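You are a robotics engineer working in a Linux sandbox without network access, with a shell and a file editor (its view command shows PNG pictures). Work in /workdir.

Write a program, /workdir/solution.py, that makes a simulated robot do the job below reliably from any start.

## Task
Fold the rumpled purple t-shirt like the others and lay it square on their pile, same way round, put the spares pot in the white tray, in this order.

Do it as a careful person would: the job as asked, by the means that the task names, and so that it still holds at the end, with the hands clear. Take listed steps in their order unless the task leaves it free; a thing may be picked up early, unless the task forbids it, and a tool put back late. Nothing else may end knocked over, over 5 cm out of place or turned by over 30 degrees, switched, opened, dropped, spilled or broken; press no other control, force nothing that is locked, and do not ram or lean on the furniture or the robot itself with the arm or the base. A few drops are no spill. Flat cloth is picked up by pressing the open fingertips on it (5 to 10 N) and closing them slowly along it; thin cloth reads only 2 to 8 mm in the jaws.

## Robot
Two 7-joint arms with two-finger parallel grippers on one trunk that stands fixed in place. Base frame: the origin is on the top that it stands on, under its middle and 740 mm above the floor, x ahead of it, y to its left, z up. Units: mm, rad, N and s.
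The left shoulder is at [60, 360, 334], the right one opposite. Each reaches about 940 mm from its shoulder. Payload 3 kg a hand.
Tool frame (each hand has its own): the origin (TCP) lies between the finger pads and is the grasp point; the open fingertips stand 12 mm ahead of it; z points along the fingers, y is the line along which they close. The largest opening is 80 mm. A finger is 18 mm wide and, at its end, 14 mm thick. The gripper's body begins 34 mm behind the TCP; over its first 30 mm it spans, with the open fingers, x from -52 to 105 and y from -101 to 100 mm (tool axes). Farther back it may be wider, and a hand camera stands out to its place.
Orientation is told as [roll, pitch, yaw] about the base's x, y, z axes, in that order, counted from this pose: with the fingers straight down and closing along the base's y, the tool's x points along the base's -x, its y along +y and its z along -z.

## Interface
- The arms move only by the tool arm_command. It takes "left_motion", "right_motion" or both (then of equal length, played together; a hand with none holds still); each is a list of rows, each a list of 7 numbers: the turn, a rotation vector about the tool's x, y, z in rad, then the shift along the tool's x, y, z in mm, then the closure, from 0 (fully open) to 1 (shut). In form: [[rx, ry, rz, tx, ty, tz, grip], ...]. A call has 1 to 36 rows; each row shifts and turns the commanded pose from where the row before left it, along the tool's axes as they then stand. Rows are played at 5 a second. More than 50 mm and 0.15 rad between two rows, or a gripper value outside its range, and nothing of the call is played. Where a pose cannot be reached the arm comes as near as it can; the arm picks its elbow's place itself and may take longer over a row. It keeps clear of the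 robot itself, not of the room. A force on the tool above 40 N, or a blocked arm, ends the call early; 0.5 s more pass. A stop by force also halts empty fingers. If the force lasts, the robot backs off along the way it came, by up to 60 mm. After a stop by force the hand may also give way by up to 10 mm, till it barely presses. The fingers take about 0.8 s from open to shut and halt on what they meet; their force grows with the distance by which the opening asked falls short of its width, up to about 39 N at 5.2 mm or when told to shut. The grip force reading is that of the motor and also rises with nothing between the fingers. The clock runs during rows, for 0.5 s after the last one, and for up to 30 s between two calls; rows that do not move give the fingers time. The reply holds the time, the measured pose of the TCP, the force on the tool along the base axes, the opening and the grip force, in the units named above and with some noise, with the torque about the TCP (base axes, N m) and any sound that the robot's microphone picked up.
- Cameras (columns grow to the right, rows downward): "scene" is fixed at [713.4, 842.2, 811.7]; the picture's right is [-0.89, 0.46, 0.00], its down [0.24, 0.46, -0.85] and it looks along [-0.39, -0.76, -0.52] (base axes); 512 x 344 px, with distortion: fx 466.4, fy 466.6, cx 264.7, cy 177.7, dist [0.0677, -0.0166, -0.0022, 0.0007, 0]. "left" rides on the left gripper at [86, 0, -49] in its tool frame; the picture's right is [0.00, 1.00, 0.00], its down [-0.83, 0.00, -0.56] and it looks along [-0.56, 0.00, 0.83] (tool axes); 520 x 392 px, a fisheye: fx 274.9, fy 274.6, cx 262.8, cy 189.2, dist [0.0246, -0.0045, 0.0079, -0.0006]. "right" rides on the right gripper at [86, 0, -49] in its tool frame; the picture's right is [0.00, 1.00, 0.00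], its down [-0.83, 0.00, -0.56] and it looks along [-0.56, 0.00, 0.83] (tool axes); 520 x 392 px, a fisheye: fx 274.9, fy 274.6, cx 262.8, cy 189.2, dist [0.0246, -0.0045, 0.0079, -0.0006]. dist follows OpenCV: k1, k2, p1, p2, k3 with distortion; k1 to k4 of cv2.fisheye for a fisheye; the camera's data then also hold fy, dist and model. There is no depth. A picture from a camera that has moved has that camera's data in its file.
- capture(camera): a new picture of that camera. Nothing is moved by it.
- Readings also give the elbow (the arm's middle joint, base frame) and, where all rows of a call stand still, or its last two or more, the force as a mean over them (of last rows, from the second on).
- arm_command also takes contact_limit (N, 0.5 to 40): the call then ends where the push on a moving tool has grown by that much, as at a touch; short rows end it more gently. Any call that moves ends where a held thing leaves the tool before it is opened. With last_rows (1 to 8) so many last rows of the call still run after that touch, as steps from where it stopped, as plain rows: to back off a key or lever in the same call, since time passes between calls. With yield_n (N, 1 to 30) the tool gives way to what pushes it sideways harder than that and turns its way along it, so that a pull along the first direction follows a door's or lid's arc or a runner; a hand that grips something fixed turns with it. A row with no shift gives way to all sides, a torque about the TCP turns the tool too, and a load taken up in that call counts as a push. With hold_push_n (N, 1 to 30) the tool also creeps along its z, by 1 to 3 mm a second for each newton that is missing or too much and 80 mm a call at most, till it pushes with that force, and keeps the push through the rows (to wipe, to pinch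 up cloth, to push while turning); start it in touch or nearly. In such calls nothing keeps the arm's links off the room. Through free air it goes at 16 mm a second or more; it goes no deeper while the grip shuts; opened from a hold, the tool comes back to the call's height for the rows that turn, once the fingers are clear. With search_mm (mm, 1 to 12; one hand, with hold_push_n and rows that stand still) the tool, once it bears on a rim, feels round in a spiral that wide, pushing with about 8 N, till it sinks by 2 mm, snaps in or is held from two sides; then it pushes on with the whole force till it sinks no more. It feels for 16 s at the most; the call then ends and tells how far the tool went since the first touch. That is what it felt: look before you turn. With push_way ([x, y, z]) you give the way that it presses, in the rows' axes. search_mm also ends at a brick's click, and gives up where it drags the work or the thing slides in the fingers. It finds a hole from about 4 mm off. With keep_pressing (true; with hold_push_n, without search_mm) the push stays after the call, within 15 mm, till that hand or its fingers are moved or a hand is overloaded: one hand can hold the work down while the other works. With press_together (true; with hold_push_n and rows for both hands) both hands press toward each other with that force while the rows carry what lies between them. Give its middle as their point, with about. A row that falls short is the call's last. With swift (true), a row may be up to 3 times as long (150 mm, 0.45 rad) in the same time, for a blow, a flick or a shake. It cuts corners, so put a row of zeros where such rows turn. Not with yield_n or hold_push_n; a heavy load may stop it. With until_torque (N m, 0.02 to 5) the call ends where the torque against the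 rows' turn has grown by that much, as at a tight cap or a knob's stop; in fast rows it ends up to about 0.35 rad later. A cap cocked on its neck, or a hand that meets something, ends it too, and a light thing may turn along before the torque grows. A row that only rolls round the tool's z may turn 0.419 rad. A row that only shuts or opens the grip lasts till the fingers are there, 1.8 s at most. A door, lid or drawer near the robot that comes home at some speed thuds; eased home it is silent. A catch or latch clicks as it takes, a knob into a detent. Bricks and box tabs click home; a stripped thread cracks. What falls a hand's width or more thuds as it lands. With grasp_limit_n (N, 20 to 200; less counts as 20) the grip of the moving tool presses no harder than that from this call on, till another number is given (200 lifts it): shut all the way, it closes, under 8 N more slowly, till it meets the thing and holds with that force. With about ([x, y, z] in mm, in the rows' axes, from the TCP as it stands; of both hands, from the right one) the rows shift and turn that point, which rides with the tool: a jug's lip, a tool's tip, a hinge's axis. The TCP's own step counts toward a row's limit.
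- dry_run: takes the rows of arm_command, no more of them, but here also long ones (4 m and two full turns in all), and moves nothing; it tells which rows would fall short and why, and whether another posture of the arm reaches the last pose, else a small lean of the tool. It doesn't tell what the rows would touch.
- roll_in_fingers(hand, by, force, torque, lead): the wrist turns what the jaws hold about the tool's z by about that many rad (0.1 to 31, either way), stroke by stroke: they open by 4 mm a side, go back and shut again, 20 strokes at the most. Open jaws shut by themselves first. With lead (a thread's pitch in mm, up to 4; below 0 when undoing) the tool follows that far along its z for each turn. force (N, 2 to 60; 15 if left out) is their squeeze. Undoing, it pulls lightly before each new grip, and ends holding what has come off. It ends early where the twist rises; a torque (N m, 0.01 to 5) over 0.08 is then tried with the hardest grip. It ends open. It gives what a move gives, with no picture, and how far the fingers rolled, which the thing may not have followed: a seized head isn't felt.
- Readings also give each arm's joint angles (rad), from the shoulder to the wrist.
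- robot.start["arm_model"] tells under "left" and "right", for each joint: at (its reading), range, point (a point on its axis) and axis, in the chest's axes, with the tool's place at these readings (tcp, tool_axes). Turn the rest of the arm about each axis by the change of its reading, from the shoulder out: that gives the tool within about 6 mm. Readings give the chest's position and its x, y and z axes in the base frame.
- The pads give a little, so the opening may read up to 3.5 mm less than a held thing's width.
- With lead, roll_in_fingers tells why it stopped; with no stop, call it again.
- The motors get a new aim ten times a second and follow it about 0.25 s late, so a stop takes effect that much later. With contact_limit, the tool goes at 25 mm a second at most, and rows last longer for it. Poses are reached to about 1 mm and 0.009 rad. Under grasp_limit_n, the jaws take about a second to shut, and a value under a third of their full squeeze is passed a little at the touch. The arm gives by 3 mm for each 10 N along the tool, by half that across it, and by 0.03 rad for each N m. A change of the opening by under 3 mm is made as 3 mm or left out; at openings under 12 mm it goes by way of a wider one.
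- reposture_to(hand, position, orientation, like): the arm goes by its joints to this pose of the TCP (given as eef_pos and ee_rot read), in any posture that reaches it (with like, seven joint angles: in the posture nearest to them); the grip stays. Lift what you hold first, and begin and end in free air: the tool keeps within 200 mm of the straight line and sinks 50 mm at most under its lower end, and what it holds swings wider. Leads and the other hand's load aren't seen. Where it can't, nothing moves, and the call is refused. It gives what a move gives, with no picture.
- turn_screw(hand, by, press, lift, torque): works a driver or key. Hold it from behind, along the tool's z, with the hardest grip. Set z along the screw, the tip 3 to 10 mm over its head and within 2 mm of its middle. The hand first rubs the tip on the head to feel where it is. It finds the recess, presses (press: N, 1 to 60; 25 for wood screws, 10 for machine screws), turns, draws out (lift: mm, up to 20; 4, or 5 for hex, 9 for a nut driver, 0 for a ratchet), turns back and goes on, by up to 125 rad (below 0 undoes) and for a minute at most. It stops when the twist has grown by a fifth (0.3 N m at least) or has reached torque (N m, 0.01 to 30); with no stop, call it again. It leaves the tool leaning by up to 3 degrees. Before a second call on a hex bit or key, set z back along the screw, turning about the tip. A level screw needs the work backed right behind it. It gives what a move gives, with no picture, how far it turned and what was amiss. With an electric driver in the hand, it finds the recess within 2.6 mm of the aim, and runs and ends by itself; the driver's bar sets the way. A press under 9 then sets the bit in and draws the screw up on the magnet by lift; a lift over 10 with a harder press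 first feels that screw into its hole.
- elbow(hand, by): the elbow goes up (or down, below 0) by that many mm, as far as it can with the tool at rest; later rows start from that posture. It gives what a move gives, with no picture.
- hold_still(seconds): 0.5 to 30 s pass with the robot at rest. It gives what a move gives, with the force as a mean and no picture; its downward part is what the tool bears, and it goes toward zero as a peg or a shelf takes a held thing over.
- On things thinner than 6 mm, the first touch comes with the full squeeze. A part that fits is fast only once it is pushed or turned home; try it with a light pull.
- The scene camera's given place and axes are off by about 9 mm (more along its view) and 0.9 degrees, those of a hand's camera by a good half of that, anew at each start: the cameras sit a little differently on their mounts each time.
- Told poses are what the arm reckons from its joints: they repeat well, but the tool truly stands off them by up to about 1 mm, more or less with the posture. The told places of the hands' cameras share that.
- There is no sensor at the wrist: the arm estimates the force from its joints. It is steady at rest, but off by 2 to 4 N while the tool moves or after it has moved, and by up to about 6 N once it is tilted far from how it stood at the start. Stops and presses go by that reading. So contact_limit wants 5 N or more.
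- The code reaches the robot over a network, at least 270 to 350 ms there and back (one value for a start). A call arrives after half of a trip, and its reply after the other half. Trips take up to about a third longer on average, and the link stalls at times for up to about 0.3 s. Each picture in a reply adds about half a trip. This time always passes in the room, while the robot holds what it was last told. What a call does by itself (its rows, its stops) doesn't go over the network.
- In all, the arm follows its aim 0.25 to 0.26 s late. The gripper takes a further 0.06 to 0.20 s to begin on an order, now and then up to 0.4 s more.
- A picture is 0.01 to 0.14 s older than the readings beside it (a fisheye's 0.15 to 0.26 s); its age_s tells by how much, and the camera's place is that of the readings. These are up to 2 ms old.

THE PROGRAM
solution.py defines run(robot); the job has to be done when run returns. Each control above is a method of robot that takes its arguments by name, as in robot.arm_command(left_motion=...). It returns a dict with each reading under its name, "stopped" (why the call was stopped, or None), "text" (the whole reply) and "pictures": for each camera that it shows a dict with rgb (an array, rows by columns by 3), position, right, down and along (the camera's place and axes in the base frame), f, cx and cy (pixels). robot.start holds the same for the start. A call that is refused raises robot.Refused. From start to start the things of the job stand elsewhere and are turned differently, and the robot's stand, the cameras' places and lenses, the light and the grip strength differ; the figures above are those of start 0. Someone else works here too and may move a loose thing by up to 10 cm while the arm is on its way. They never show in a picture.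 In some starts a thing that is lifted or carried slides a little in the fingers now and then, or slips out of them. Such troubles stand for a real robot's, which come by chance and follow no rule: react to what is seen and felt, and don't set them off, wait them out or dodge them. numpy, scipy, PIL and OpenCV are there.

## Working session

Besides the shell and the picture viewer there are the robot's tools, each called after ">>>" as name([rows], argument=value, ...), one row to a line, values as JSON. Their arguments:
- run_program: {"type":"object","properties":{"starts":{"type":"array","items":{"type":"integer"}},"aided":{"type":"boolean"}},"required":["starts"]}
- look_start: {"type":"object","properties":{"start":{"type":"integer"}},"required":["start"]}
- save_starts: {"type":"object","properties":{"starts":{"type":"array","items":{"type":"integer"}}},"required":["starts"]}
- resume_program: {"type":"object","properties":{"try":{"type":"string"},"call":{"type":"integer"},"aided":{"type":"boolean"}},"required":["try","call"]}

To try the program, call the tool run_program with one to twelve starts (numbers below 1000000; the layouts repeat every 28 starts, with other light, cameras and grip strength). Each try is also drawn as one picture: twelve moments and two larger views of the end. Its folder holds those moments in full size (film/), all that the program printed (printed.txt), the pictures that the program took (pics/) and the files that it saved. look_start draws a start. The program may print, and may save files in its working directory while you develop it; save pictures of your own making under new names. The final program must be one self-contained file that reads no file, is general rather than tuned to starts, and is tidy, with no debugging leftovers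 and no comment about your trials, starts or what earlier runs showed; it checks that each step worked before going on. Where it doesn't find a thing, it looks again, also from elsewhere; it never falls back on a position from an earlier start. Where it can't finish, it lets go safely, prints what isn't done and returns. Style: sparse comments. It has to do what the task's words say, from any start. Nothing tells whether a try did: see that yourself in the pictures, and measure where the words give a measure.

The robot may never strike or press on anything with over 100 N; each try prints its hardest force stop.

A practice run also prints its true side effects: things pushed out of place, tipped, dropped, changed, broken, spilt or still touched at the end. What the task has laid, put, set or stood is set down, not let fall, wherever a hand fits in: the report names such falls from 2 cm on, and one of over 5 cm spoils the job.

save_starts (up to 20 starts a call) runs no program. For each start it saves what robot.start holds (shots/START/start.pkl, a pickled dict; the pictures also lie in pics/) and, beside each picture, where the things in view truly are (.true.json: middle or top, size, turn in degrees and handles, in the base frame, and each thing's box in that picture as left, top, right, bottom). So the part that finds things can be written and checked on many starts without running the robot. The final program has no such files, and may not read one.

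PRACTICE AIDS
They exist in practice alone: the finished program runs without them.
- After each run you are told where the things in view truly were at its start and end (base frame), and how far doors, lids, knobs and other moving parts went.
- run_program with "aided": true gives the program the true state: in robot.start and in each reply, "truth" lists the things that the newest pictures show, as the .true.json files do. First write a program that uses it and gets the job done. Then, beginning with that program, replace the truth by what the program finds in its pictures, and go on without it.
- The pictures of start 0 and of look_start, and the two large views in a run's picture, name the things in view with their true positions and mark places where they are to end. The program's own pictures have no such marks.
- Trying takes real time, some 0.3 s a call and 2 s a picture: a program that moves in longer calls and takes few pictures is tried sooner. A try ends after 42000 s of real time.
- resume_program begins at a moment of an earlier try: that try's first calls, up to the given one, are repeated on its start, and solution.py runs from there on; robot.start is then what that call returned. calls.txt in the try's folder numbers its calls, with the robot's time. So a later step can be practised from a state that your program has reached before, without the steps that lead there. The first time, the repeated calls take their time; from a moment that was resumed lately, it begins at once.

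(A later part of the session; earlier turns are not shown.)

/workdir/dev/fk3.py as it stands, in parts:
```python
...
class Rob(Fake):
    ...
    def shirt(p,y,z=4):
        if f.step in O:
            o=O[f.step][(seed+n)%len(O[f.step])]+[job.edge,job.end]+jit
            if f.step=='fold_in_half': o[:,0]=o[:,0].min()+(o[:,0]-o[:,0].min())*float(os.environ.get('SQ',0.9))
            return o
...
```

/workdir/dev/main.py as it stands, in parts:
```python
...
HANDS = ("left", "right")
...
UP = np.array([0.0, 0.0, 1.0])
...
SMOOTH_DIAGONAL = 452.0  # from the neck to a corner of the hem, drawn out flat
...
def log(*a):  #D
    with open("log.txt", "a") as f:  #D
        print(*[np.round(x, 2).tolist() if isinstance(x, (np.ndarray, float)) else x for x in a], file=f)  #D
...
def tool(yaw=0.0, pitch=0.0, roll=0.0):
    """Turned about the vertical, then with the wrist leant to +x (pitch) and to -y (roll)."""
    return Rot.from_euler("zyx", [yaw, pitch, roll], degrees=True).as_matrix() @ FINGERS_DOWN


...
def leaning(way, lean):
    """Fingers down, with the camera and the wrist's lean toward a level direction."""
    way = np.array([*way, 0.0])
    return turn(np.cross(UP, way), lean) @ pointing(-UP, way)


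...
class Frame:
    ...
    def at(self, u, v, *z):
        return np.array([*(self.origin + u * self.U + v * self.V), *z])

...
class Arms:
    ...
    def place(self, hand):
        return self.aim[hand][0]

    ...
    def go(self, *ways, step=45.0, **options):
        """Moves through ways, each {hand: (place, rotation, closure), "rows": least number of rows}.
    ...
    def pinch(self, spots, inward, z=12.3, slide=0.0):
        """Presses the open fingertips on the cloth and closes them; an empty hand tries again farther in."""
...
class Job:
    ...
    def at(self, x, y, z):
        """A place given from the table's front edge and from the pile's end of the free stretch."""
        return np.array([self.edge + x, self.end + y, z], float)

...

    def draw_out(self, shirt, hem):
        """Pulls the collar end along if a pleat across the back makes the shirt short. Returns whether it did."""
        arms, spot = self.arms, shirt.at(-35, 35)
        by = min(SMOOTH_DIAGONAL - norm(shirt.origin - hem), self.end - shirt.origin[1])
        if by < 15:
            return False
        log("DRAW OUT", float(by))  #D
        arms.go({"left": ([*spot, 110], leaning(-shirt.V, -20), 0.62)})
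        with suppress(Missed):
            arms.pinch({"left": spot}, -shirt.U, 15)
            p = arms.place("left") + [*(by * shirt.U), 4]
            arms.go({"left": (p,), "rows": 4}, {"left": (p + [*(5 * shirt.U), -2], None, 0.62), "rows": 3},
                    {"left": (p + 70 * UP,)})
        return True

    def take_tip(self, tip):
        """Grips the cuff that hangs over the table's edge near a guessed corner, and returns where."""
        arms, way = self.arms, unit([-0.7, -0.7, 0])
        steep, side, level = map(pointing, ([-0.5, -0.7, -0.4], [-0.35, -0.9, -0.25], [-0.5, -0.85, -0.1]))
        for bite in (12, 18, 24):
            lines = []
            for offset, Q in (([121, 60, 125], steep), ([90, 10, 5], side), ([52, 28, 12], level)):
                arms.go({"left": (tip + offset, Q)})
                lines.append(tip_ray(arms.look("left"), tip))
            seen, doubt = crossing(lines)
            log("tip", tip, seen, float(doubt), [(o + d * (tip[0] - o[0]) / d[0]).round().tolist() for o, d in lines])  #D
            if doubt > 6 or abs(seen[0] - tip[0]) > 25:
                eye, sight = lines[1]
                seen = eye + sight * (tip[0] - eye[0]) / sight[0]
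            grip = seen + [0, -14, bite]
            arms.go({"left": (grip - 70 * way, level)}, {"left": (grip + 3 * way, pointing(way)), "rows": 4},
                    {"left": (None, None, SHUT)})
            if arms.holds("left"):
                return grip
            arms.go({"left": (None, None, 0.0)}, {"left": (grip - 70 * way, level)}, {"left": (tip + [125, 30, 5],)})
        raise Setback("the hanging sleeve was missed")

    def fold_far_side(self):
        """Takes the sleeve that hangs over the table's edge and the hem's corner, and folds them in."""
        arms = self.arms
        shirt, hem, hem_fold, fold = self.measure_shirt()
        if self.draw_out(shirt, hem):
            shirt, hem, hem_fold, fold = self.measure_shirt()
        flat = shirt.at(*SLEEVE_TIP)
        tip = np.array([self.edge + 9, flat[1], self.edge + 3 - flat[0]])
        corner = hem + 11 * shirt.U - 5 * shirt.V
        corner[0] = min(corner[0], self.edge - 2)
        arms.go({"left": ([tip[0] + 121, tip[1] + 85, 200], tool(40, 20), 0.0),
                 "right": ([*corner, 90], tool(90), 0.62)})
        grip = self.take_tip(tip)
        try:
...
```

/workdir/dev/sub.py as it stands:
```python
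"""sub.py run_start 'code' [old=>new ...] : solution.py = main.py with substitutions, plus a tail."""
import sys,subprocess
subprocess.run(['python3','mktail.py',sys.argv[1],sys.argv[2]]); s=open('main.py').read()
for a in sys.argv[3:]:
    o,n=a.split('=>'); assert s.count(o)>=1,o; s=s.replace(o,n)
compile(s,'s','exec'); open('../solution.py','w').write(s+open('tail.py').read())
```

```bash
cd /workdir/dev; sed -n 860,1128p main.py; cat mktail.py; cat lf.py; cat tail.py; ls /workdir /workdir/tries | tail -40
```

```text
        for _ in range(3):
            u, v = strip.of(outline)
            bands = [(u > u.min() + 30) & (u < u.min() + 90), (u > u.max() - 120) & (u < u.max() - 60)]
            low, high = (strip.at(u[band].mean(), (v[band].min() + v[band].max()) / 2) for band in bands)
            strip = Frame(low, high - low)
        u, v = strip.of(outline)
        hem, top = u[np.abs(v) < 10].min(), u.max()
        log("strip", strip.origin, bearing(strip.U), "hem", hem, u.min(), "top", top, "sides", [(round(v[np.abs(u - k) < 10].min()), round(v[np.abs(u - k) < 10].max())) for k in np.arange(hem + 20, top - 20, 60)])  #D
        if abs(top - hem - SHIRT_LENGTH) > 45 or not 130 < np.ptp(v) < 235:
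            raise Setback("the shirt's sides are not folded in")
        self.axis, self.collar = strip.U, strip.at(top, 0)
        far, near = sorted(HANDS, key=lambda hand: norm(SHOULDER[hand][:2] - strip.at(top / 2, 0)))
        sides = v[(u > hem + 12) & (u < hem + 40)]
        across = {near: sides.min() + np.interp(np.ptp(sides), (146, 154), (12, 20)), far: sides.max() - 15}
        across[near] += np.clip(SHOULDER[far][0] + 210 - strip.at(hem, across[near])[0], 0, 18)
        across[far] += np.clip(across[near] + 130 - across[far], 0, 7)
        start = {hand: max(u[np.abs(v - across[hand]) < 6].min() + 15, hem + 7) for hand in HANDS}
        log("hem grips", across, start)  #D

        def both(share, z, closure=None, outward=0):
            goal = 2 * (top - FOLDED_LENGTH) - 8
            posture = {near: leaning(-strip.V, np.interp(share, (0.05, 0.7), (-12, 2))), far: leaning(strip.V, 30)}
            return {hand: (strip.at(u + share * (goal - 2 * u), across[hand] + outward, z), posture[hand], closure)
                    for hand, u in start.items()}
        above = both(0.25, 100)
        arms.settle(near, *above[near], swing=0.5)
        arms.settle(far, above[far][0] + [140, -70, 60], above[far][1])
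        arms.go(both(0.15, 60, 0.45), both(0, 45), step=27)
        try:
            arms.pinch({hand: strip.at(start[hand], across[hand]) for hand in HANDS}, strip.U, 15.5)
            arms.go(both(0.05, 50), both(0.25, 100), both(0.52, 128), both(0.83, 95), both(1, 48), step=27)
            arms.go({hand: (None, None, 0.45) for hand in HANDS}, both(1, 90, outward=15))
        finally:
            if not any(arms.holds(hand) for hand in HANDS):
                arms.go({far: (arms.place(far) + [130, 0, 50],), near: (self.at(-140, -220, 110),)},
                        {hand: (self.at(60 if hand == far else -110, y, 140),) for hand, y in zip(HANDS, (-110, -410))})

    def measure_packet(self):
        """The folded shirt's frame, from the middle of its fold, and its outline in that frame."""
        outline = self.shirt_outline(-160, 12, 15)
        packet = Frame(outline.mean(0), self.axis)
        u, v = packet.of(outline)
        sides = v[u < u.min() + 50]
        middle = (sides.min() + sides.max()) / 2
        packet = Frame(packet.at(u[np.abs(v - middle) < 60].min(), middle), self.axis)
        u, v = packet.of(outline)
        log("packet", packet.origin, "length", packet.of(self.collar)[0] + SLIP, "extent", u.min(), u.max(), "sides", [(round(v[np.abs(u - k) < 10].min()), round(v[np.abs(u - k) < 10].max())) for k in np.arange(20, u.max() - 10, 35)])  #D
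        return packet, u, v

    def lay_on_pile(self):
        """Lifts the packet by its fold, lets it hang straight and lays it down the other way up, collar first."""
        arms = self.arms
        arms.settle("right", self.at(50, -400, 170), leaning(Frame((0, 0), self.axis).V, 35), 0.3)
        self.measure_pile(self.heart)
        packet, u, v = self.measure_packet()
        length, spread = packet.of(self.collar)[0] + SLIP, max(np.ptp(v[u < 50]) / 2 - np.mean(INSET), 58)
        if abs(length - FOLDED_LENGTH) > 35 or not 170 < np.ptp(u) < 260 or not 140 < np.ptp(v) < 235:
            raise Setback("the shirt did not fold in half")
        aside = (INSET[0] - INSET[1]) / 2
        bite = {hand: u[np.abs(v - aside - k * spread) < 10].min() + 6 for hand, k in zip(HANDS, (-1, 1))}
        middle, lead = (bite["left"] + bite["right"]) / 2, bite["left"] - bite["right"]
        pile, level = self.pile, PILE_TOP + length
        reach = norm(packet.origin - SHOULDER["left"][:2])
        left_lean, right_lean = (np.interp(reach, (420, 540), leans) for leans in ((-10, 9), (36, 31)))

        def pair(centre, along, pitch=0, lead=0, slope=0, lean=40, closure=None):
            """Both hands on the fold, the left leading along cloth that slopes from the vertical."""
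            f = Frame((0, 0), along)
            P = turn(np.cross(UP, [*f.U, 0]), pitch)
            up, ahead = lead / 2 * heading(slope)
            centre, apart = centre + f.at(0, aside, 0), f.at(ahead, -spread, up)
            return {"left": (centre + apart, P @ leaning(-f.V, left_lean), closure),
                    "right": (centre - apart, P @ leaning(f.V, lean), closure)}
        over = pair(packet.at(middle, 0, 80), packet.U, -8, lead, 90, right_lean, AJAR)
        arms.settle("left", over["left"][0] + [40, 0, 60], over["left"][1])
        arms.go(over)
        try:
            arms.pinch({hand: over[hand][0][:2] for hand in HANDS}, packet.U, 16.5, 22)
        except Missed:
            arms.go({"right": (self.at(50, -400, 170),)})
            raise
        rise, hanging = 0.0, Frame(pile.at(122, 255), heading(5))
        arms.go(pair(packet.at(middle + 30, 0, 50), packet.U, 0, lead, 90),
                pair(packet.at(55, 0, 150) + [40, 0, 0], heading(75)),
                pair(pile.at(135, 265, level + 6), heading(55), 10, rise))
        arms.go(pair(hanging.at(0, 0, level + 35), hanging.U, 10, rise), {"rows": 4})
        corner = find_corner(arms.look("left"), hanging, level + 35 - 190)
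        short = 0 if corner is None else spread + np.mean(INSET) + 5 - corner
        rise += np.clip(0.5 * (short - np.clip(short, -3, 3)), -10, 10)
        log("hang lead", lead, "rise", rise, "corner", corner, "short", short, "spread", spread)  #D

        def laying(share, height, pitch, slope, lean, closure=None):
            centre = pile.at((share - 0.5) * length, 0, PILE_TOP + height * length)
            return pair(centre, pile.U, pitch, rise, slope, lean, closure)
        arms.go(pair(pile.at(52, 85, level + 35), pile.U, 35, rise), laying(0.38, 1.11, 50, 0, 38),
                laying(0.11, 1.02, 60, 0, 38))
        arms.go(laying(0.11, 0.87, 60, 0, 38), laying(0.25, 0.74, 55, 10, 38), laying(0.53, 0.49, 48, 30, 38),
                laying(0.76, 0.28, 42, 50, 40), laying(0.885, 0.13, 38, 80, 40))
        arms.go({hand: (None, None, 0.55) for hand in HANDS}, laying(1.06, 0.3, 35, 80, 45),
                {"right": (pile.at(152, 285, 220),), "left": (pile.at(162, -35, 220), tool(-70, 35))})

    def check_pile(self):
        self.arms.settle("right", *overhead(self.at(-111, -640, 420)))

        def find(pic):
            pile = find_pile(pic, PILE_TOP + 18)
            return pile and (*pile, find_print(pic, PILE_TOP + 18).mean(0))
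        spots = [self.pile.at(u, v, z) for u, v, z in ((65, 0, 410), (100, 40, 470))]
        pile, length, width, heart = self.search("left", find, spots, "the finished pile")
        log("final", pile.origin, pile.U, float(length), float(width), "from", self.pile.origin, "heart", float(pile.of(heart)[1]))  #D
        size = np.array([length - FOLDED_LENGTH, width - FOLDED_WIDTH])
        if norm(pile.origin - self.pile.origin) > 20 or pile.U @ self.pile.U < 0.98 or np.abs(size).max() > 25:
            raise Setback("it does not lie square on the pile")
        if abs(pile.of(heart)[1]) > 25:
            raise Setback("its collar is not in the middle")

    def fold_shirt(self):
        """A missed grasp is repeated; after any other setback on the table, the folding starts afresh once."""
        def perform(*steps):
            for step in steps:
                log("STEP", step.__name__)  #D
                for _ in range(2):
                    with suppress(Missed):
                        step()
                        break
                    log("MISSED")  #D
                else:
                    step()
        folding = (self.hang, self.take_hem, self.lay_diagonal, self.take_sleeve, self.spread, self.fold_far_side,
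                   self.fold_in_half)
        try:
            perform(*folding)
        except Setback as setback:
            print(f"Starting the shirt afresh, because {setback}.")
            self.let_go()
            perform(*folding)
        perform(self.lay_on_pile, self.check_pile)

    def look_for(self, find, what):
        spots = [(-111, -640, 420), (-171, -520, 480), (-171, -780, 480), (-91, -760, 380)]
        return self.search("right", find, [self.at(*spot) for spot in spots], what)

    def take_pot(self, pot, tray):
        """Grips the pot, looking again on the way as it may be moved. Returns the height of the grip."""
        arms = self.arms

        def grip_at(place, Q):
            fingers = tray.of(place + np.linspace(-45, 45, 7)[:, None] * Q[:2, 1])
            clear = (np.abs(fingers).T - TRAY_HALF).max(1).min() > 18
            return np.array([*place, POT_GRIP if clear else GRIP_OVER_RIM])
        for _ in range(4):
            grip = np.array([*pot, POT_GRIP])
            nearer = grip + 5 * unit((SHOULDER["right"] - grip) * [1, 1, 0])
            choices = approaches(grip, (38, 44))[:16] + approaches(grip, (50,))[:8]
            reachable = (Q for Q in choices if arms.reaches("right", [grip - 110 * Q[:, 2], grip, nearer], Q))
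            Q = next(reachable, choices[16])
            arms.settle("right", grip - 110 * Q[:, 2] + 15 * UP, Q, 0.0)
            seen = find_pot(arms.look("right"))
            log("pot", pot, seen, bearing(-Q[:2, 2]), float(np.degrees(np.arccos(-Q[2, 2]))))  #D
            if seen is None:
                raise Missed("the pot is not where it was")
            moved, pot = norm(seen - pot), seen
            if moved < 15:
                break
        arms.go({"right": (grip_at(pot, Q) - 55 * Q[:, 2],)})
        seen = find_pot(arms.look("right"))
        log("pot close", seen)  #D
        if seen is None or norm(seen - pot) > 12:
            raise Missed("the pot is not where it was")
        if arms.go({"right": (grip_at(seen, Q),), "rows": 4}, contact_limit=10):
            raise Missed("something is in the way of the pot")
        arms.go({"right": (None, None, SHUT)}, {"rows": 2}, grasp_limit_n=20)
        if not 28 < arms.width("right") < 42:
            raise Missed("the pot was missed")
        return arms.place("right")[2]

    def carry_pot(self, tray):
        """Takes the pot low over the table, round the right arm's base, to above the tray."""
        start, Q0, _ = self.arms.aim["right"]
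        goal = tray.at(0, 0, start[2] + 36)
        base, Q1 = SHOULDER["right"], approaches(goal, (38,))[0]
        (r0, a0), (r1, a1) = ((norm((p - base)[:2]), bearing(p - base)) for p in (start, goal))
        twist, ways = Rot.from_matrix(Q0.T @ Q1).as_rotvec(), []
        for t in np.linspace(0, 1, 9):
            radius = max(r0 + t * (r1 - r0), min(235, r0 + 400 * t, r1 + 400 * (1 - t)))
            place = base[:2] + radius * heading(a0 + t * (a1 - a0))
            z = np.interp(norm(place - tray.origin), (180, 230), (goal[2], start[2] + 14))
            ways.append({"right": ([*place, z], Q0 @ Rot.from_rotvec(t * twist).as_matrix())})
        self.arms.go(*ways, step=25)
        return ways

    def set_pot_down(self, z, leeway=np.inf):
        """Lowers the pot till it stands and lets go, unless it meets something more than the leeway above z."""
        arms = self.arms
        p, Q, _ = arms.aim["right"]
        if arms.go({"right": ([*p[:2], z - 2],), "rows": 6}, contact_limit=6) and arms.place("right")[2] > z + leeway:
            arms.go({"right": (p,)})
            return False
        log("placed at", arms.reply["right_eef_pos"])  #D
        self.leave_pot()
        return True

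    def leave_pot(self):
        """Opens the fingers and takes them up and forward, which keeps the elbow off the wall."""
        arms = self.arms
        arms.go({"right": (None, None, np.clip(1 - (arms.width("right") + 11) / 80, 0, AJAR))}, {"rows": 2})
        p, Q, _ = arms.aim["right"]
        with suppress(Blocked):
            arms.go({"right": (p - 15 * Q[:, 2] + 25 * UP,), "rows": 3}, {"right": (p - 35 * Q[:, 2] + 45 * UP,)},
                    {"right": (p - 90 * Q[:, 2] + [80, 0, 70],)})

    def stow_pot(self):
        arms, tray, wary = self.arms, None, True
        for tries_left in range(5, -1, -1):
            tray = self.look_for(lambda pic: find_tray(pic) or tray and find_tray(pic, tray), "the tray")
            pot = self.look_for(find_pot, "the pot")
            arms.settle("right", *overhead(tray.at(0, 0, 330)))
            tray = find_tray(arms.look("right")) or tray
            log("STEP pot", pot, tray.origin, *tray.of(pot))  #D
            if (np.abs(tray.of(pot)) < TRAY_HALF - 26).all():
                return
            if not tries_left:
                raise Setback("the pot could not be carried over")
            height = POT_GRIP
            try:
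                height = self.take_pot(pot, tray)
                ways = self.carry_pot(tray)
                if wary and not find_tray(arms.look("right"), tray) or not self.set_pot_down(height + 4, 10):
                    wary = False
                    arms.go(*ways[::-1], step=25)
                    self.set_pot_down(height)
            except Setback as setback:
                log("SETBACK", setback)  #D
                if isinstance(setback, Blocked) and arms.holds("right"):
                    self.set_pot_down(height)
                else:
                    self.leave_pot()

    def let_go(self):
        """Lowers what is held, opens the fingers and takes the hands up and apart."""
        arms = self.arms
        high = {hand: arms.place(hand) for hand in HANDS if arms.holds(hand) and arms.place(hand)[2] > 120}
        with suppress(Setback):
            arms.go({hand: ([min(x, self.edge - 120), y, 120],) for hand, (x, y, _) in high.items()}, contact_limit=12)
        for hand in sorted(HANDS, key=lambda hand: -arms.place(hand)[0]):
            p, Q, _ = arms.aim[hand]
            clear = np.array([self.edge + 135, p[1] + 30, p[2]]) if p[2] < 0 else p - 25 * Q[:, 2]
            with suppress(Setback):
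                arms.go({hand: (p + 10 * UP, None, AJAR)}, {hand: (clear + 10 * UP,)},
                        {hand: ([*clear[:2], max(clear[2] + 10, 90)],)})
            with suppress(Setback):
                arms.settle(hand, *overhead(self.at(-90, 40 if hand == "left" else -640, 450)))


def run(robot):
    job = Job(robot)
    try:
        job.survey()
    except Setback as setback:
        print(f"Not done: neither the shirt nor the pot, because {setback}.")
        return
    for task, name in ((job.fold_shirt, "folding the shirt on to the pile"), (job.stow_pot, "stowing the pot")):
        try:
            task()
            log("RESULT done", name)  #D
        except Setback as setback:
            log("RESULT FAILED", name, setback)  #D
            print(f"Not done: {name}, because {setback}.")
            job.let_go()
"""mktail.py run_start 'code' : a tail that rebuilds the Job from a try's log and runs code."""
import sys,re
t=open('/workdir/runs/%s/log.txt'%sys.argv[1]).read()
g=re.search(r"survey edge (\S+) pile (\[.*?\]) (\[.*?\]) side (\S+) end (\S+) pot .* mount (.*)",t).groups()
heart=re.findall(r"   pile (\[.*?\])",t)[0]; ax=re.search(r"strip (\[.*?\]) (\S+) hem \S+ \S+ top (\S+)",t)
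open('/workdir/dev/tail.py','w').write(f'''

def run(robot):
    job = Job(robot); arms = job.arms
    job.edge, job.pile, job.side, job.end, job.heart = {g[0]}, Frame({g[1]}, {g[2]}), {g[3]}, {g[4]}, np.array({heart})
    arms.mount = {{h: np.array(m) for h, m in {g[5]}.items()}}
    {"job.axis = heading(%s); job.collar = Frame(%s, job.axis).at(%s, 0)"%(ax[2],ax[1],ax[3]) if ax else "pass"}
    for h in HANDS:
        w = arms.width(h); arms.aim[h] = (*arms.aim[h][:2], SHUT if w < 12 else 1 - w / 80)
    log("survey edge", job.edge, "pile", job.pile.origin, job.pile.U, "side", job.side, "end", job.end, "pot", None, "mount", {g[5]})
    def peek(*cams):
        for c in cams:
            r = robot.capture(camera=c)
        log("   PEEK", [(t.get("own_corners"), t.get("neck"), t.get("corners"), t.get("top_z")) for t in r.get("truth") or [] if t["name"] == "purple t-shirt"])
    job.peek = peek
    try:
{chr(10).join("        "+l for l in sys.argv[2].split(chr(10)))}
    except Exception:
        import traceback
        log(traceback.format_exc()[-900:])
''')
"""lf.py RUN... : the left camera's pictures of resumed tries, from above."""
import sys; sys.path.insert(0,'/workdir/dev')
from lk import *
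ims=[]
for r in sys.argv[1:]:
  for d in sorted(glob.glob('/workdir/runs/%s*'%r)):
    t=open(d+'/log.txt').read(); end=float(re.search(r"survey edge.* end (\S+)",t)[1])
    for f in [f for f in sorted(glob.glob(d+'/pics/*_left.png'))][-t.count('look left'):]:
        p=vz.load(f); p={k:(np.array(v) if isinstance(v,list) else v) for k,v in p.items()}
        if p['position'][2]<380 or p['along'][2]>-.9: continue
        y0=int(end)-480 if p['position'][1]<end-50 else int(end)-200
        sl=np.s_[60+(200 if p['position'][1]<end-50 else 120):][0:] if 0 else None
        x0=200 if p['position'][1]<end-50 else 120; sl=np.s_[60+x0:60+x0+320,860+y0:860+y0+520]
        im=M.from_above(p,p['rgb'],6)[sl][:,:,::-1]; m=(M.from_above(p,M.purple(p),6)>0)[sl]
        lo,hi=np.percentile(im[m].mean(1),[1,85]); im=np.clip((im-lo*0.6)/(hi*1.4-lo*0.6)*255,0,255).astype(np.uint8).copy(); cv2.putText(im,d.split('/')[-1],(5,20),0,0.6,(0,0,255),2); ims.append(im)
cv2.imwrite('/tmp/m.png',vz.tile(ims,min(3,len(ims))))


def run(robot):
    job = Job(robot); arms = job.arms
    job.edge, job.pile, job.side, job.end, job.heart = 470.0, Frame([279.35, 483.33], [1.0, 0.03]), 386.33, 376.15, np.array([294.06, 482.27])
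    arms.mount = {h: np.array(m) for h, m in {'left': [-0.5483826348609544, 0.6613198868954779, -1.295406157653461, 0.001983489096041696, 0.0027294066748744907, -0.005394136884629892], 'right': [0.6922685800931385, -1.3239515170968676, -2.2032500187819326, -0.0011810769997018073, -0.00308232082070004, -0.003102396221790258]}.items()}
    job.axis = heading(85.1); job.collar = Frame([337.58, 0.5], job.axis).at(356.77, 0)
    for h in HANDS:
        w = arms.width(h); arms.aim[h] = (*arms.aim[h][:2], SHUT if w < 12 else 1 - w / 80)
    log("survey edge", job.edge, "pile", job.pile.origin, job.pile.U, "side", job.side, "end", job.end, "pot", None, "mount", {'left': [-0.5483826348609544, 0.6613198868954779, -1.295406157653461, 0.001983489096041696, 0.0027294066748744907, -0.005394136884629892], 'right': [0.6922685800931385, -1.3239515170968676, -2.2032500187819326, -0.0011810769997018073, -0.00308232082070004, -0.003102396221790258]})
    def peek(*cams):
        for c in cams:
            r = robot.capture(camera=c)
        log("   PEEK", [(t.get("own_corners"), t.get("neck"), t.get("corners"), t.get("top_z")) for t in r.get("truth") or [] if t["name"] == "purple t-shirt"])
    job.peek = peek
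    try:
        for s in (job.fold_far_side, job.fold_in_half, job.lay_on_pile, job.check_pile):
            log("STEP", s.__name__); s()
    except Exception:
        import traceback
        log(traceback.format_exc()[-900:])
/workdir:
dev
pics
runs
shots
solution.py
start0ls: cannot access '/workdir/tries': No such file or directory
```

```bash
cd /workdir/dev; ls /workdir/runs | tail -20; python3 lf.py 075 076; cat /workdir/runs/076*/log.txt | cut -c1-220 | head -40
```

```text
072_start138
072_start139
072_start140
072_start141
072_start142
073_start159
073_start160
073_start161
073_start162
073_start163
073_start164
073_start165
073_start166
073_start167
073_start168
073_start169
073_start170
074_start167
075_start167
076_start167
survey edge 470.0 pile [279.35, 483.33] [1.0, 0.03] side 386.33 end 376.15 pot None mount {'left': [-0.5483826348609544, 0.6613198868954779, -1.295406157653461, 0.001983489096041696, 0.0027294066748744907, -0.00539413688
STEP fold_far_side
  l settle t=109.5 [402.8, 152.6, 341.4] q [0.5, -0.1, -0.1, 2.1, 0.2, 1.7, 0.4] dev 0.06 None
  l n=1 t=110.5 [402.8, 152.7, 341.4] off [-0.1, -0.45, 0.11] w 47.9 F [-0.4, 0.3, 0.6] q [0.5, -0.1, -0.1, 2.1, 0.2, 1.7, 0.4]
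   look left [([[467.0, -61.0, 8.0], [305.0, -55.0, 5.0], [420.0, 282.0, 9.0], [490.0, 231.0, -130.0]], [374.0, 343.0, 2.0], [[471.0, 328.0, 1.0], [278.0, 327.0, 14.0], [254.0, -38.0, 8.0], [467.0, -61.0, 8.0]], 37.0)]
shirt neck [373.86, 354.38] hem [469.0, -61.0] diag 426.13 axis 84.09 near v [-84, -88, -87, -85, -74, -88, -93]
DRAW OUT 21.77
  l n=7 t=113.7 [405.0, 316.1, 110.2] off [-0.07, 0.14, 0.2] w 30.1 F [0.1, -1.3, 1.4] q [0.3, 0.0, -0.2, 2.7, 0.0, 0.8, 0.0]
  l n=10 t=117.1 [406.6, 315.4, 18.1] off [1.53, -0.56, 3.1] w 3.1 F [-0.6, -0.7, 10.9] q [0.2, 0.3, -0.1, 2.6, 0.1, 0.5, -0.1]
  l n=9 t=119.7 [407.0, 337.6, 88.8] off [-0.32, -0.02, -0.2] w 30.4 F [1.2, -0.4, -0.2] q [0.2, 0.1, -0.2, 2.7, 0.0, 0.7, -0.0]
  l settle t=122.1 [402.7, 152.5, 341.3] q [0.4, -0.1, 0.0, 2.1, 0.2, 1.7, 0.4] dev 0.03 None
  l n=1 t=123.4 [402.9, 152.8, 341.1] off [0.0, -0.35, -0.19] w 48.3 F [0.2, 1.7, 0.9] q [0.4, -0.1, 0.0, 2.1, 0.2, 1.7, 0.4]
   look left [([[485.0, -36.0, -6.0], [319.0, -32.0, 5.0], [431.0, 311.0, 6.0], [485.0, 266.0, -139.0]], [377.0, 367.0, 2.0], [[473.0, 355.0, 0.0], [282.0, 349.0, 13.0], [258.0, -12.0, 7.0], [485.0, -36.0, -6.0]], 36.0)]
shirt neck [376.85, 376.84] hem [484.0, -35.0] diag 425.56 axis 85.77 near v [-90, -90, -86, -82, -72, -87, -92]
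  l n=8 t=127.0 [599.6, 364.6, 199.4] off [-0.4, 0.23, -0.6] w 80.1 F [0.5, 1.2, 0.5] q [0.2, 0.3, -0.2, 1.9, 0.1, 1.2, 0.6]
  r n=8 t=127.0 [467.5, -23.9, 90.1] off [-0.5, -0.24, 0.1] w 30.4 F [0.4, -0.2, 0.0] q [0.5, 0.4, 0.2, 2.3, -0.1, 0.5, -0.8]
  l n=8 t=129.4 [600.6, 339.0, -11.8] off [0.6, -0.37, 0.5] w 80.1 F [-0.1, -1.6, -0.1] q [-0.2, 1.1, -0.0, 1.4, 0.7, 1.6, 0.4]
   look left [([[485.0, -36.0, -6.0], [319.0, -32.0, 5.0], [431.0, 311.0, 6.0], [485.0, 266.0, -139.0]], [377.0, 367.0, 2.0], [[473.0, 355.0, 0.0], [282.0, 349.0, 13.0], [258.0, -12.0, 7.0], [485.0, -36.0, -6.0]], 36.0)]
  l n=3 t=131.5 [568.9, 289.4, -132.3] off [-0.1, 0.03, -0.0] w 80.1 F [0.2, -2.3, -1.2] q [-0.3, 1.4, 0.1, 1.4, 0.9, 1.5, 0.4]
   look left [([[485.0, -36.0, -6.0], [319.0, -32.0, 5.0], [431.0, 311.0, 6.0], [485.0, 266.0, -139.0]], [377.0, 367.0, 2.0], [[473.0, 355.0, 0.0], [282.0, 349.0, 13.0], [258.0, -12.0, 7.0], [485.0, -36.0, -6.0]], 36.0)]
  l n=2 t=133.2 [530.3, 308.1, -125.2] off [-0.7, 0.73, 0.1] w 80.1 F [-0.6, -1.8, 0.1] q [-0.3, 1.4, 0.1, 1.3, 0.8, 1.7, 0.3]
   look left [([[485.0, -36.0, -6.0], [319.0, -32.0, 5.0], [431.0, 311.0, 6.0], [485.0, 266.0, -139.0]], [377.0, 367.0, 2.0], [[473.0, 355.0, 0.0], [282.0, 349.0, 13.0], [258.0, -12.0, 7.0], [485.0, -36.0, -6.0]], 36.0)]
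tip [479.0, 279.37, -137.3] [487.22, 263.1, -141.87] 1.06 [[479.0, 256.0, -160.0], [479.0, 259.0, -151.0], [479.0, 254.0, -154.0]]
  l n=6 t=136.9 [484.6, 246.6, -130.0] off [-0.5, -0.38, -0.13] w 2.8 F [-0.4, 0.1, 0.8] q [-0.2, 1.5, 0.1, 1.2, 0.6, 1.8, 0.3]
  r n=10 t=141.3 [468.8, -23.0, 15.6] off [0.8, 0.66, 3.3] w 2.8 F [2.1, 1.6, 4.6] q [0.6, 0.6, 0.1, 2.2, -0.1, 0.3, -0.8]
far fold 62.44 75.01 release -110.66 -60.8
  l n=35 t=149.2 [307.9, 270.9, 82.3] off [-0.15, -0.06, 0.3] w 2.4 F [1.6, -2.3, -0.7] q [-1.0, 0.3, 0.7, 2.8, 0.8, 1.0, -3.5]
  r n=35 t=149.2 [386.2, -24.1, 27.5] off [-0.59, -0.12, 1.5] w 2.8 F [0.8, 2.1, -0.1] q [1.2, 0.5, -0.4, 2.5, -0.5, -0.0, -0.2]
  l n=3 t=151.4 [323.5, 313.9, 103.7] off [-0.09, 0.33, 0.65] w 40.2 F [-0.4, -1.3, -1.9] q [-1.0, 0.3, 0.7, 2.7, 0.7, 1.2, -3.5]
  r n=4 t=153.1 [361.6, -22.2, 65.6] off [-1.26, 0.01, 1.6] w 39.9 F [-0.3, 1.0, -1.8] q [1.3, 0.3, -0.5, 2.6, -0.5, 0.1, -0.2]
  l n=7 t=155.3 [439.0, 288.1, 220.9] off [0.0, -0.05, 0.9] w 46.5 F [-0.2, -0.8, -0.4] q [-0.9, 0.1, 0.7, 2.4, 0.8, 1.5, -2.4]
  r n=7 t=155.3 [428.1, -123.7, 141.4] off [-0.9, 0.15, 1.4] w 39.9 F [-0.5, 0.1, -0.1] q [0.7, 0.1, -0.2, 2.5, 0.2, 0.7, -0.8]
  r settle t=157.3 [448.9, -283.9, 219.9] q [0.2, -0.2, -0.0, 2.6, 0.0, 0.9, -0.2] dev 0.0 None
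STEP fold_in_half
  l settle t=162.1 [402.9, 153.1, 341.5] q [0.3, -0.1, 0.1, 2.1, 0.2, 1.7, 0.4] dev 0.13 None
   look left [([[399.0, -38.0, 23.0], [330.0, -36.0, 5.0], [432.0, 305.0, 8.0], [286.0, 287.0, 28.0]], [381.0, 363.0, 2.0], [[455.0, 358.0, 9.0], [285.0, 346.0, 14.0], [269.0, -19.0, 6.0], [419.0, -30.0, 3.0]], 48.0)]
strip [346.79, 19.0] 86.63 hem -49.67 -60.0 top 355.4 sides [(-75, 76), (-76, 78), (-74, 79), (-72, 82), (-65, 82), (-86, 85), (-80, 88)]
hem grips {'right': np.float64(-57.92566993216123), 'left': np.float64(68.07433006783877)} {'left': np.float64(-30.378911805991287), 'right': np.float64(-37.36683012783491)}
  r settle t=165.5 [291.3, 66.7, 99.8] q [0.5, 0.3, 0.5, 2.4, -0.0, 0.5, 1.1] dev 0.02 None
  l settle t=170.7 [557.9, -7.8, 160.2] q [0.5, 0.7, 0.1, 1.5, 0.2, 1.4, -2.7] dev 0.07 None
```

View /tmp/m.png

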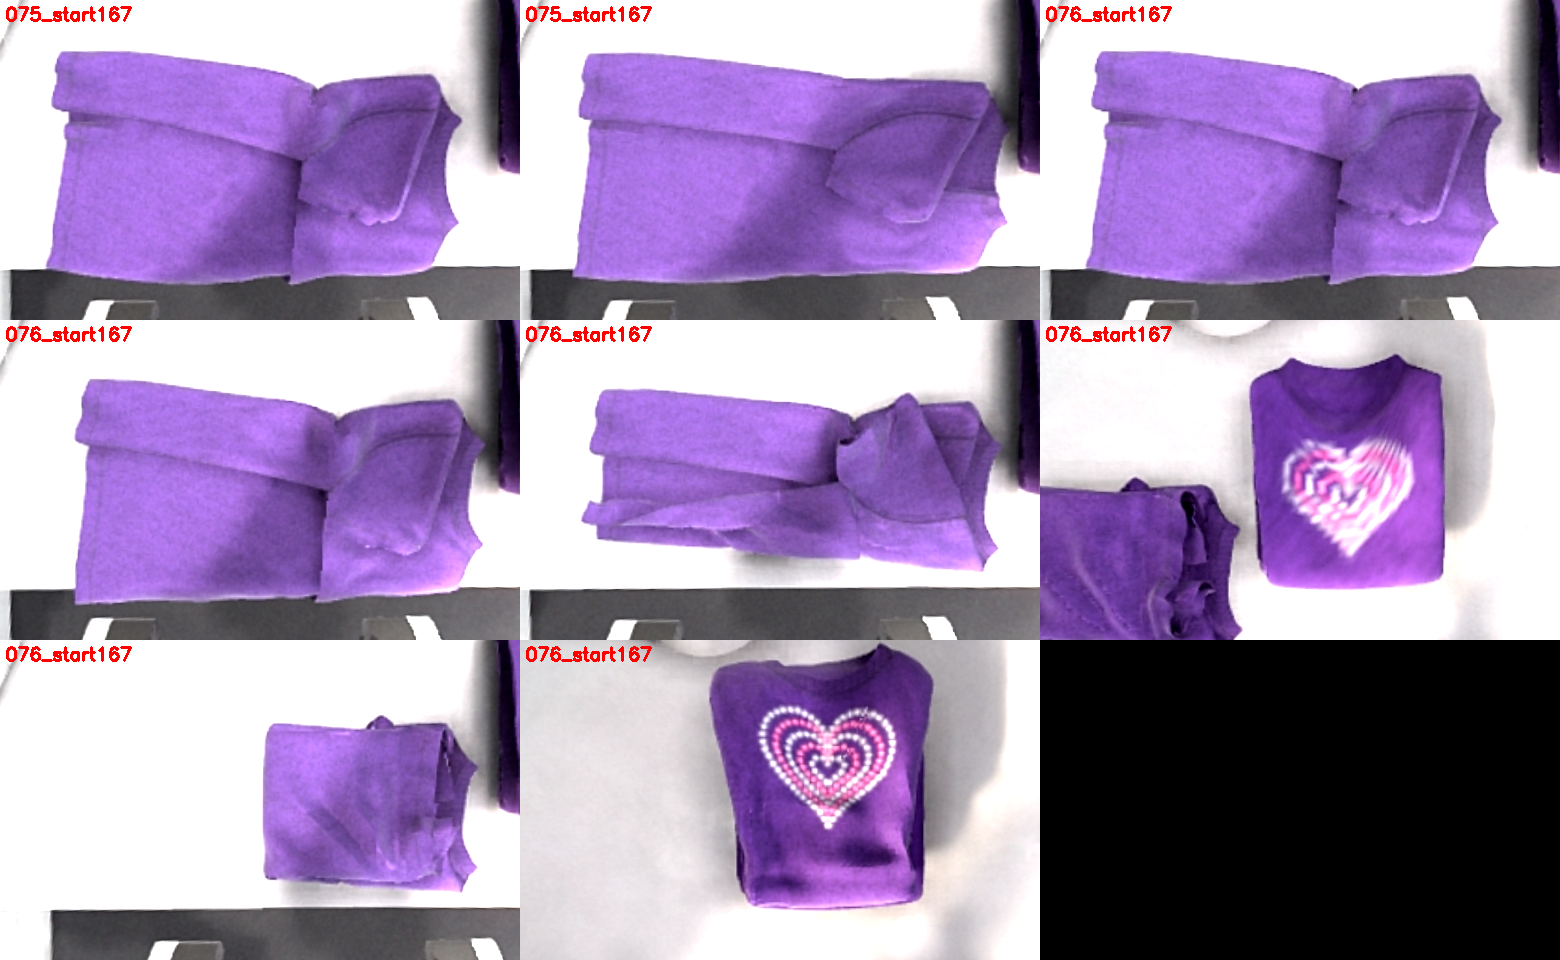

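```bash
cd /workdir/dev; python3 - <<'E'
s=open('main.py').read()
a=s.index('    def draw_out'); b=s.index('    def take_tip')
s=s[:a]+'''    def draw_out(self, shirt, by):
        """Holds the hem down and pulls the collar end along, which opens a pleat across the back."""
        arms, spot, pin = self.arms, shirt.at(-35, 35), shirt.at(-375, 55)
        parked = arms.aim["right"]
        log("DRAW OUT", float(by))  #D
        arms.go({"left": ([*spot, 110], leaning(-shirt.V, -20), 0.62), "right": ([*pin, 90], tool(90), 0.62)})
        arms.pinch({"left": spot}, -shirt.U, 15)
        arms.go({"right": ([*pin, 24],)}, {"right": ([*pin, 14],), "rows": 3})
        p = arms.place("left") + [*(by * shirt.U), 4]
        arms.go({"left": (p,), "rows": 4}, {"left": (p + [*(5 * shirt.U), -2], None, 0.62), "rows": 3})
        arms.go({hand: (arms.place(hand) + 70 * UP,) for hand in HANDS}, {"right": parked})

'''+s[b:]
s=s.replace('''        if self.draw_out(shirt, hem):
            shirt, hem''','''        short = min(SMOOTH_DIAGONAL - norm(shirt.origin - hem), self.end - shirt.origin[1])
        if short > 15:
            self.draw_out(shirt, short)
            shirt, hem''')
open('main.py','w').write(s)
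E
python3 sub.py 073_start167 'for s in (job.fold_far_side, job.fold_in_half, job.lay_on_pile, job.check_pile):
    log("STEP", s.__name__); s()'; grep -n "" /workdir/runs/068_start97/calls.txt | sed -n 40,50p; grep -n "shirt neck" /workdir/runs/068_start97/log.txt; grep "survey edge" /workdir/runs/068_start97/log.txt | cut -c1-140
```

```text
40:40 95.7 s arm_command
41:41 97.8 s reposture_to
42:42 101.3 s reposture_to
43:43 102.5 s arm_command
44:44 102.8 s capture
45:45 106.1 s arm_command
46:46 109.3 s arm_command
47:47 109.6 s capture
48:48 111.4 s arm_command
49:49 111.7 s capture
50:50 113.1 s arm_command
75:shirt neck [382.88, 348.91] hem [473.0, -64.0] diag 422.63 axis 83.5 near v [-94, -94, -91, -88, -77, -89, -92]
survey edge 472.0 pile [280.59, 484.63] [1.0, 0.02] side 387.63 end 372.63 pot [123.89, -234.06] mount {'left': [-3.2120700349690607, 2.9529
```

>>> resume_program(try="073_start167", call=45, aided=true)

```text
start 167: the program ran to its end; ended at 244 s after 55 calls; force stops 0; side effects: none; picture: runs/077_start167/film.png
truly, at the start (base frame, mm): purple t-shirt middle [306.0, 72.0, 22.0], its own corners (two of the hem, then the upper outer ends) [[361.0, 72.0, 3.0], [300.0, 68.0, 2.0], [302.0, 142.0, 1.0], [297.0, -51.0, 2.0]], the middle of its top edge [249.0, 59.0, 2.0], 22% lying open; spares pot middle [245.0, -368.0, 17.0], turned -82.0 degrees; order tray top [205.0, -147.0, 4.0], turned 155.0 degrees
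truly, at the end (base frame, mm): purple t-shirt middle [274.0, 483.0, 55.0], its own corners (two of the hem, then the upper outer ends) [[193.0, 447.0, 45.0], [206.0, 501.0, 52.0], [209.0, 417.0, 65.0], [211.0, 552.0, 57.0]], the middle of its top edge [157.0, 468.0, 38.0], 26% lying open; spares pot middle [245.0, -368.0, 17.0], turned -82.0 degrees; order tray top [205.0, -147.0, 4.0], turned 155.0 degrees; folded purple t-shirt middle [275.0, 485.0, 31.0], turned 91.0 degrees; folded purple t-shirt middle [265.0, 481.0, 10.0], turned 89.0 degrees; white tray middle [205.0, -147.0, 11.0], turned 155.0 degrees
```

```bash
cd /workdir/dev; python3 lf.py 077; cat /workdir/runs/077*/log.txt | cut -c1-200 | head -20; tail -4 /workdir/runs/077*/log.txt | cut -c1-300
```

```text
survey edge 470.0 pile [279.35, 483.33] [1.0, 0.03] side 386.33 end 376.15 pot None mount {'left': [-0.5483826348609544, 0.6613198868954779, -1.295406157653461, 0.001983489096041696, 0.002729406674874
STEP fold_far_side
  l settle t=109.5 [402.8, 152.6, 341.4] q [0.5, -0.1, -0.1, 2.1, 0.2, 1.7, 0.4] dev 0.06 None
  l n=1 t=110.5 [402.8, 152.7, 341.4] off [-0.1, -0.45, 0.11] w 47.9 F [-0.4, 0.3, 0.6] q [0.5, -0.1, -0.1, 2.1, 0.2, 1.7, 0.4]
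   look left [([[467.0, -61.0, 8.0], [305.0, -55.0, 5.0], [420.0, 282.0, 9.0], [490.0, 231.0, -130.0]], [374.0, 343.0, 2.0], [[471.0, 328.0, 1.0], [278.0, 327.0, 14.0], [254.0, -38.0, 8.0], [467.0, -6
shirt neck [373.86, 354.38] hem [469.0, -61.0] diag 426.13 axis 84.09 near v [-84, -88, -87, -85, -74, -88, -93]
DRAW OUT 21.77
  l n=7 t=113.9 [405.1, 315.9, 109.8] off [0.03, -0.06, -0.2] w 30.1 F [0.1, -1.5, 1.8] q [0.3, 0.0, -0.2, 2.7, 0.0, 0.8, 0.0]
  r n=7 t=113.9 [389.0, -24.2, 91.0] off [-0.96, 0.1, 1.0] w 29.4 F [-0.4, 0.0, 0.2] q [0.6, 0.3, 0.2, 2.5, -0.1, 0.4, -0.7]
  l n=10 t=117.4 [406.4, 315.0, 18.0] off [1.33, -0.96, 3.0] w 3.1 F [-0.3, 0.8, 10.4] q [0.2, 0.3, -0.1, 2.6, 0.1, 0.5, -0.1]
  r n=5 t=119.2 [389.3, -24.2, 15.3] off [-0.66, 0.1, 1.3] w 29.4 F [-0.6, 1.2, 2.5] q [0.6, 0.5, 0.1, 2.4, -0.2, 0.2, -0.6]
  l n=7 t=121.5 [408.2, 341.9, 18.4] off [0.37, -0.69, 1.4] w 30.4 F [1.9, 0.4, 4.9] q [0.2, 0.3, -0.1, 2.6, 0.1, 0.5, -0.1]
  l n=8 t=124.0 [407.7, 342.3, 86.9] off [-0.13, -0.29, -0.1] w 30.1 F [1.7, 1.1, 1.0] q [0.2, 0.1, -0.2, 2.7, 0.0, 0.7, -0.0]
  r n=8 t=124.0 [468.7, -244.1, 220.2] off [-0.4, -0.4, 0.4] w 39.5 F [0.0, 1.1, -0.2] q [0.2, -0.1, 0.1, 2.5, 0.1, 0.9, -1.4]
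  l settle t=126.3 [402.5, 153.2, 342.2] q [0.4, -0.1, 0.0, 2.1, 0.2, 1.7, 0.4] dev 0.03 None
  l n=1 t=127.5 [402.7, 153.4, 341.9] off [-0.2, 0.25, 0.61] w 48.3 F [-0.5, 0.8, 1.7] q [0.4, -0.1, 0.0, 2.1, 0.2, 1.7, 0.4]
   look left [([[472.0, -58.0, 6.0], [320.0, -35.0, 14.0], [431.0, 310.0, 7.0], [476.0, 262.0, -141.0]], [377.0, 365.0, 2.0], [[474.0, 351.0, -1.0], [281.0, 346.0, 12.0], [260.0, -22.0, 12.0], [472.0,
shirt neck [376.88, 377.82] hem [473.0, -59.0] diag 447.27 axis 83.6 near v [-76, -78, -73, -73, -71, -86, -89]
  l n=8 t=131.1 [600.3, 356.4, 199.5] off [0.3, -0.16, -0.5] w 80.1 F [1.1, 0.0, 0.7] q [0.2, 0.3, -0.2, 1.9, 0.1, 1.2, 0.7]
  r n=8 t=131.1 [466.9, -47.8, 90.2] off [-1.1, -0.29, 0.2] w 30.4 F [0.9, 0.4, -1.2] q [0.5, 0.3, 0.2, 2.4, -0.1, 0.5, -0.8]
  l n=1 t=243.1 [388.0, 485.5, 321.0] off [-0.22, 0.22, -0.29] w 48.3 F [1.1, -0.3, 1.4] q [-0.3, -0.2, 0.0, 2.3, -0.2, 1.6, -0.2]
   look left [([[193.0, 447.0, 45.0], [206.0, 501.0, 52.0], [209.0, 417.0, 65.0], [211.0, 552.0, 57.0]], [157.0, 468.0, 38.0], [[372.0, 414.0, 61.0], [370.0, 557.0, 54.0], [172.0, 563.0, 46.0], [156.0, 400.0, 41.0]], 76.0)]
   skew 0.3 -0.16
final [272.15, 486.74] [1.0, 0.08] 226.61 186.97 from [279.35, 483.33] heart 9.66
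```

View /tmp/m.png

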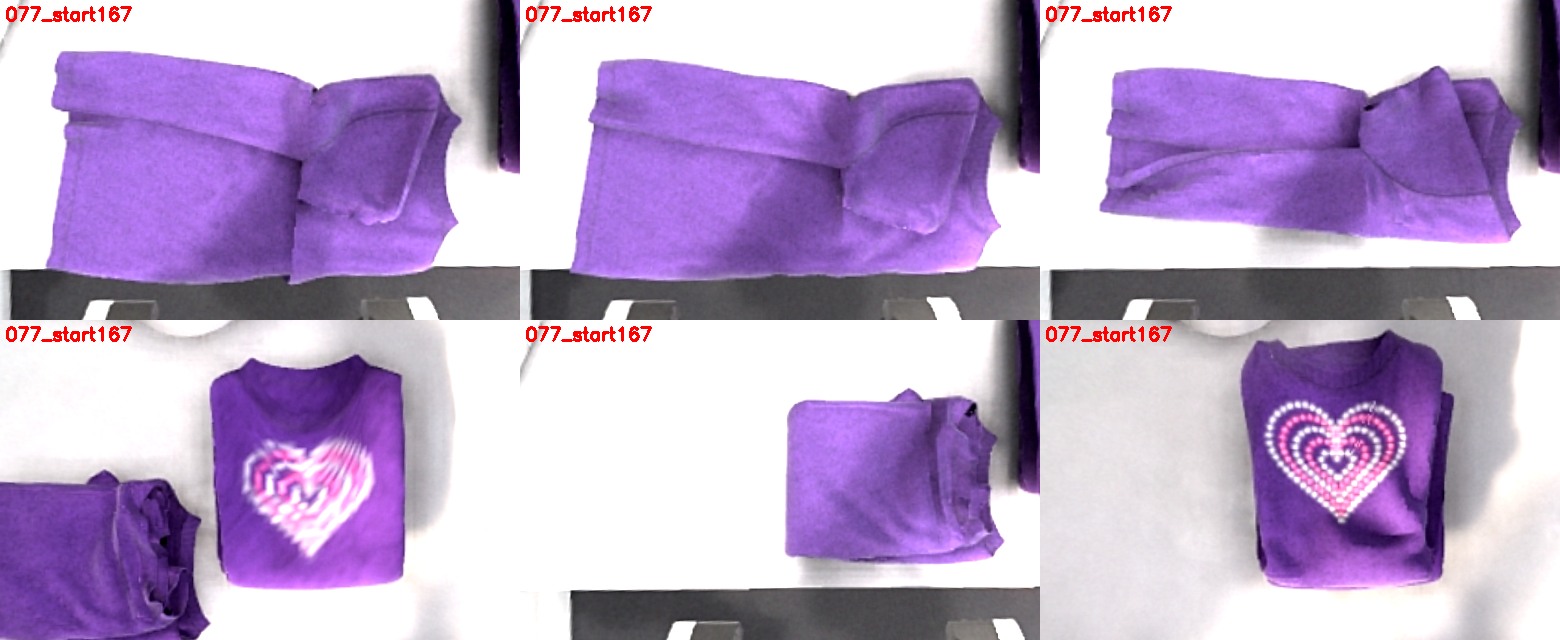

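```bash
cd /workdir/dev; python3 - <<'E'
s=open('main.py').read()
s=s.replace("shirt.at(-35, 35), shirt.at(-375, 55)","shirt.at(-35, 20), shirt.at(-375, -10)")
s=s.replace('''"right": ([*pin, 90], tool(90), 0.62)})
        arms.pinch({"left": spot}''','''"right": ([*pin, 90], tool(90), 0.0)})
        arms.pinch({"left": spot}''')
open('main.py','w').write(s)
E
python3 sub.py 073_start167 'for s in (job.fold_far_side, job.fold_in_half, job.lay_on_pile, job.check_pile):
    log("STEP", s.__name__); s()'
```

```text
(no output)
```

>>> resume_program(try="073_start167", call=45, aided=true)

```text
start 167: the program ran to its end; ended at 260 s after 55 calls; force stops 0; side effects: none; picture: runs/078_start167/film.png
truly, at the start (base frame, mm): purple t-shirt middle [306.0, 72.0, 22.0], its own corners (two of the hem, then the upper outer ends) [[361.0, 72.0, 3.0], [300.0, 68.0, 2.0], [302.0, 142.0, 1.0], [297.0, -51.0, 2.0]], the middle of its top edge [249.0, 59.0, 2.0], 22% lying open; spares pot middle [245.0, -368.0, 17.0], turned -82.0 degrees; order tray top [205.0, -147.0, 4.0], turned 155.0 degrees
truly, at the end (base frame, mm): purple t-shirt middle [279.0, 484.0, 55.0], its own corners (two of the hem, then the upper outer ends) [[201.0, 455.0, 44.0], [189.0, 526.0, 43.0], [217.0, 427.0, 68.0], [226.0, 545.0, 55.0]], the middle of its top edge [161.0, 473.0, 40.0], 26% lying open; spares pot middle [245.0, -368.0, 17.0], turned -82.0 degrees; order tray top [205.0, -147.0, 4.0], turned 155.0 degrees; folded purple t-shirt middle [275.0, 485.0, 31.0], turned 91.0 degrees; folded purple t-shirt middle [265.0, 481.0, 10.0], turned 89.0 degrees; white tray middle [205.0, -147.0, 11.0], turned 155.0 degrees
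```

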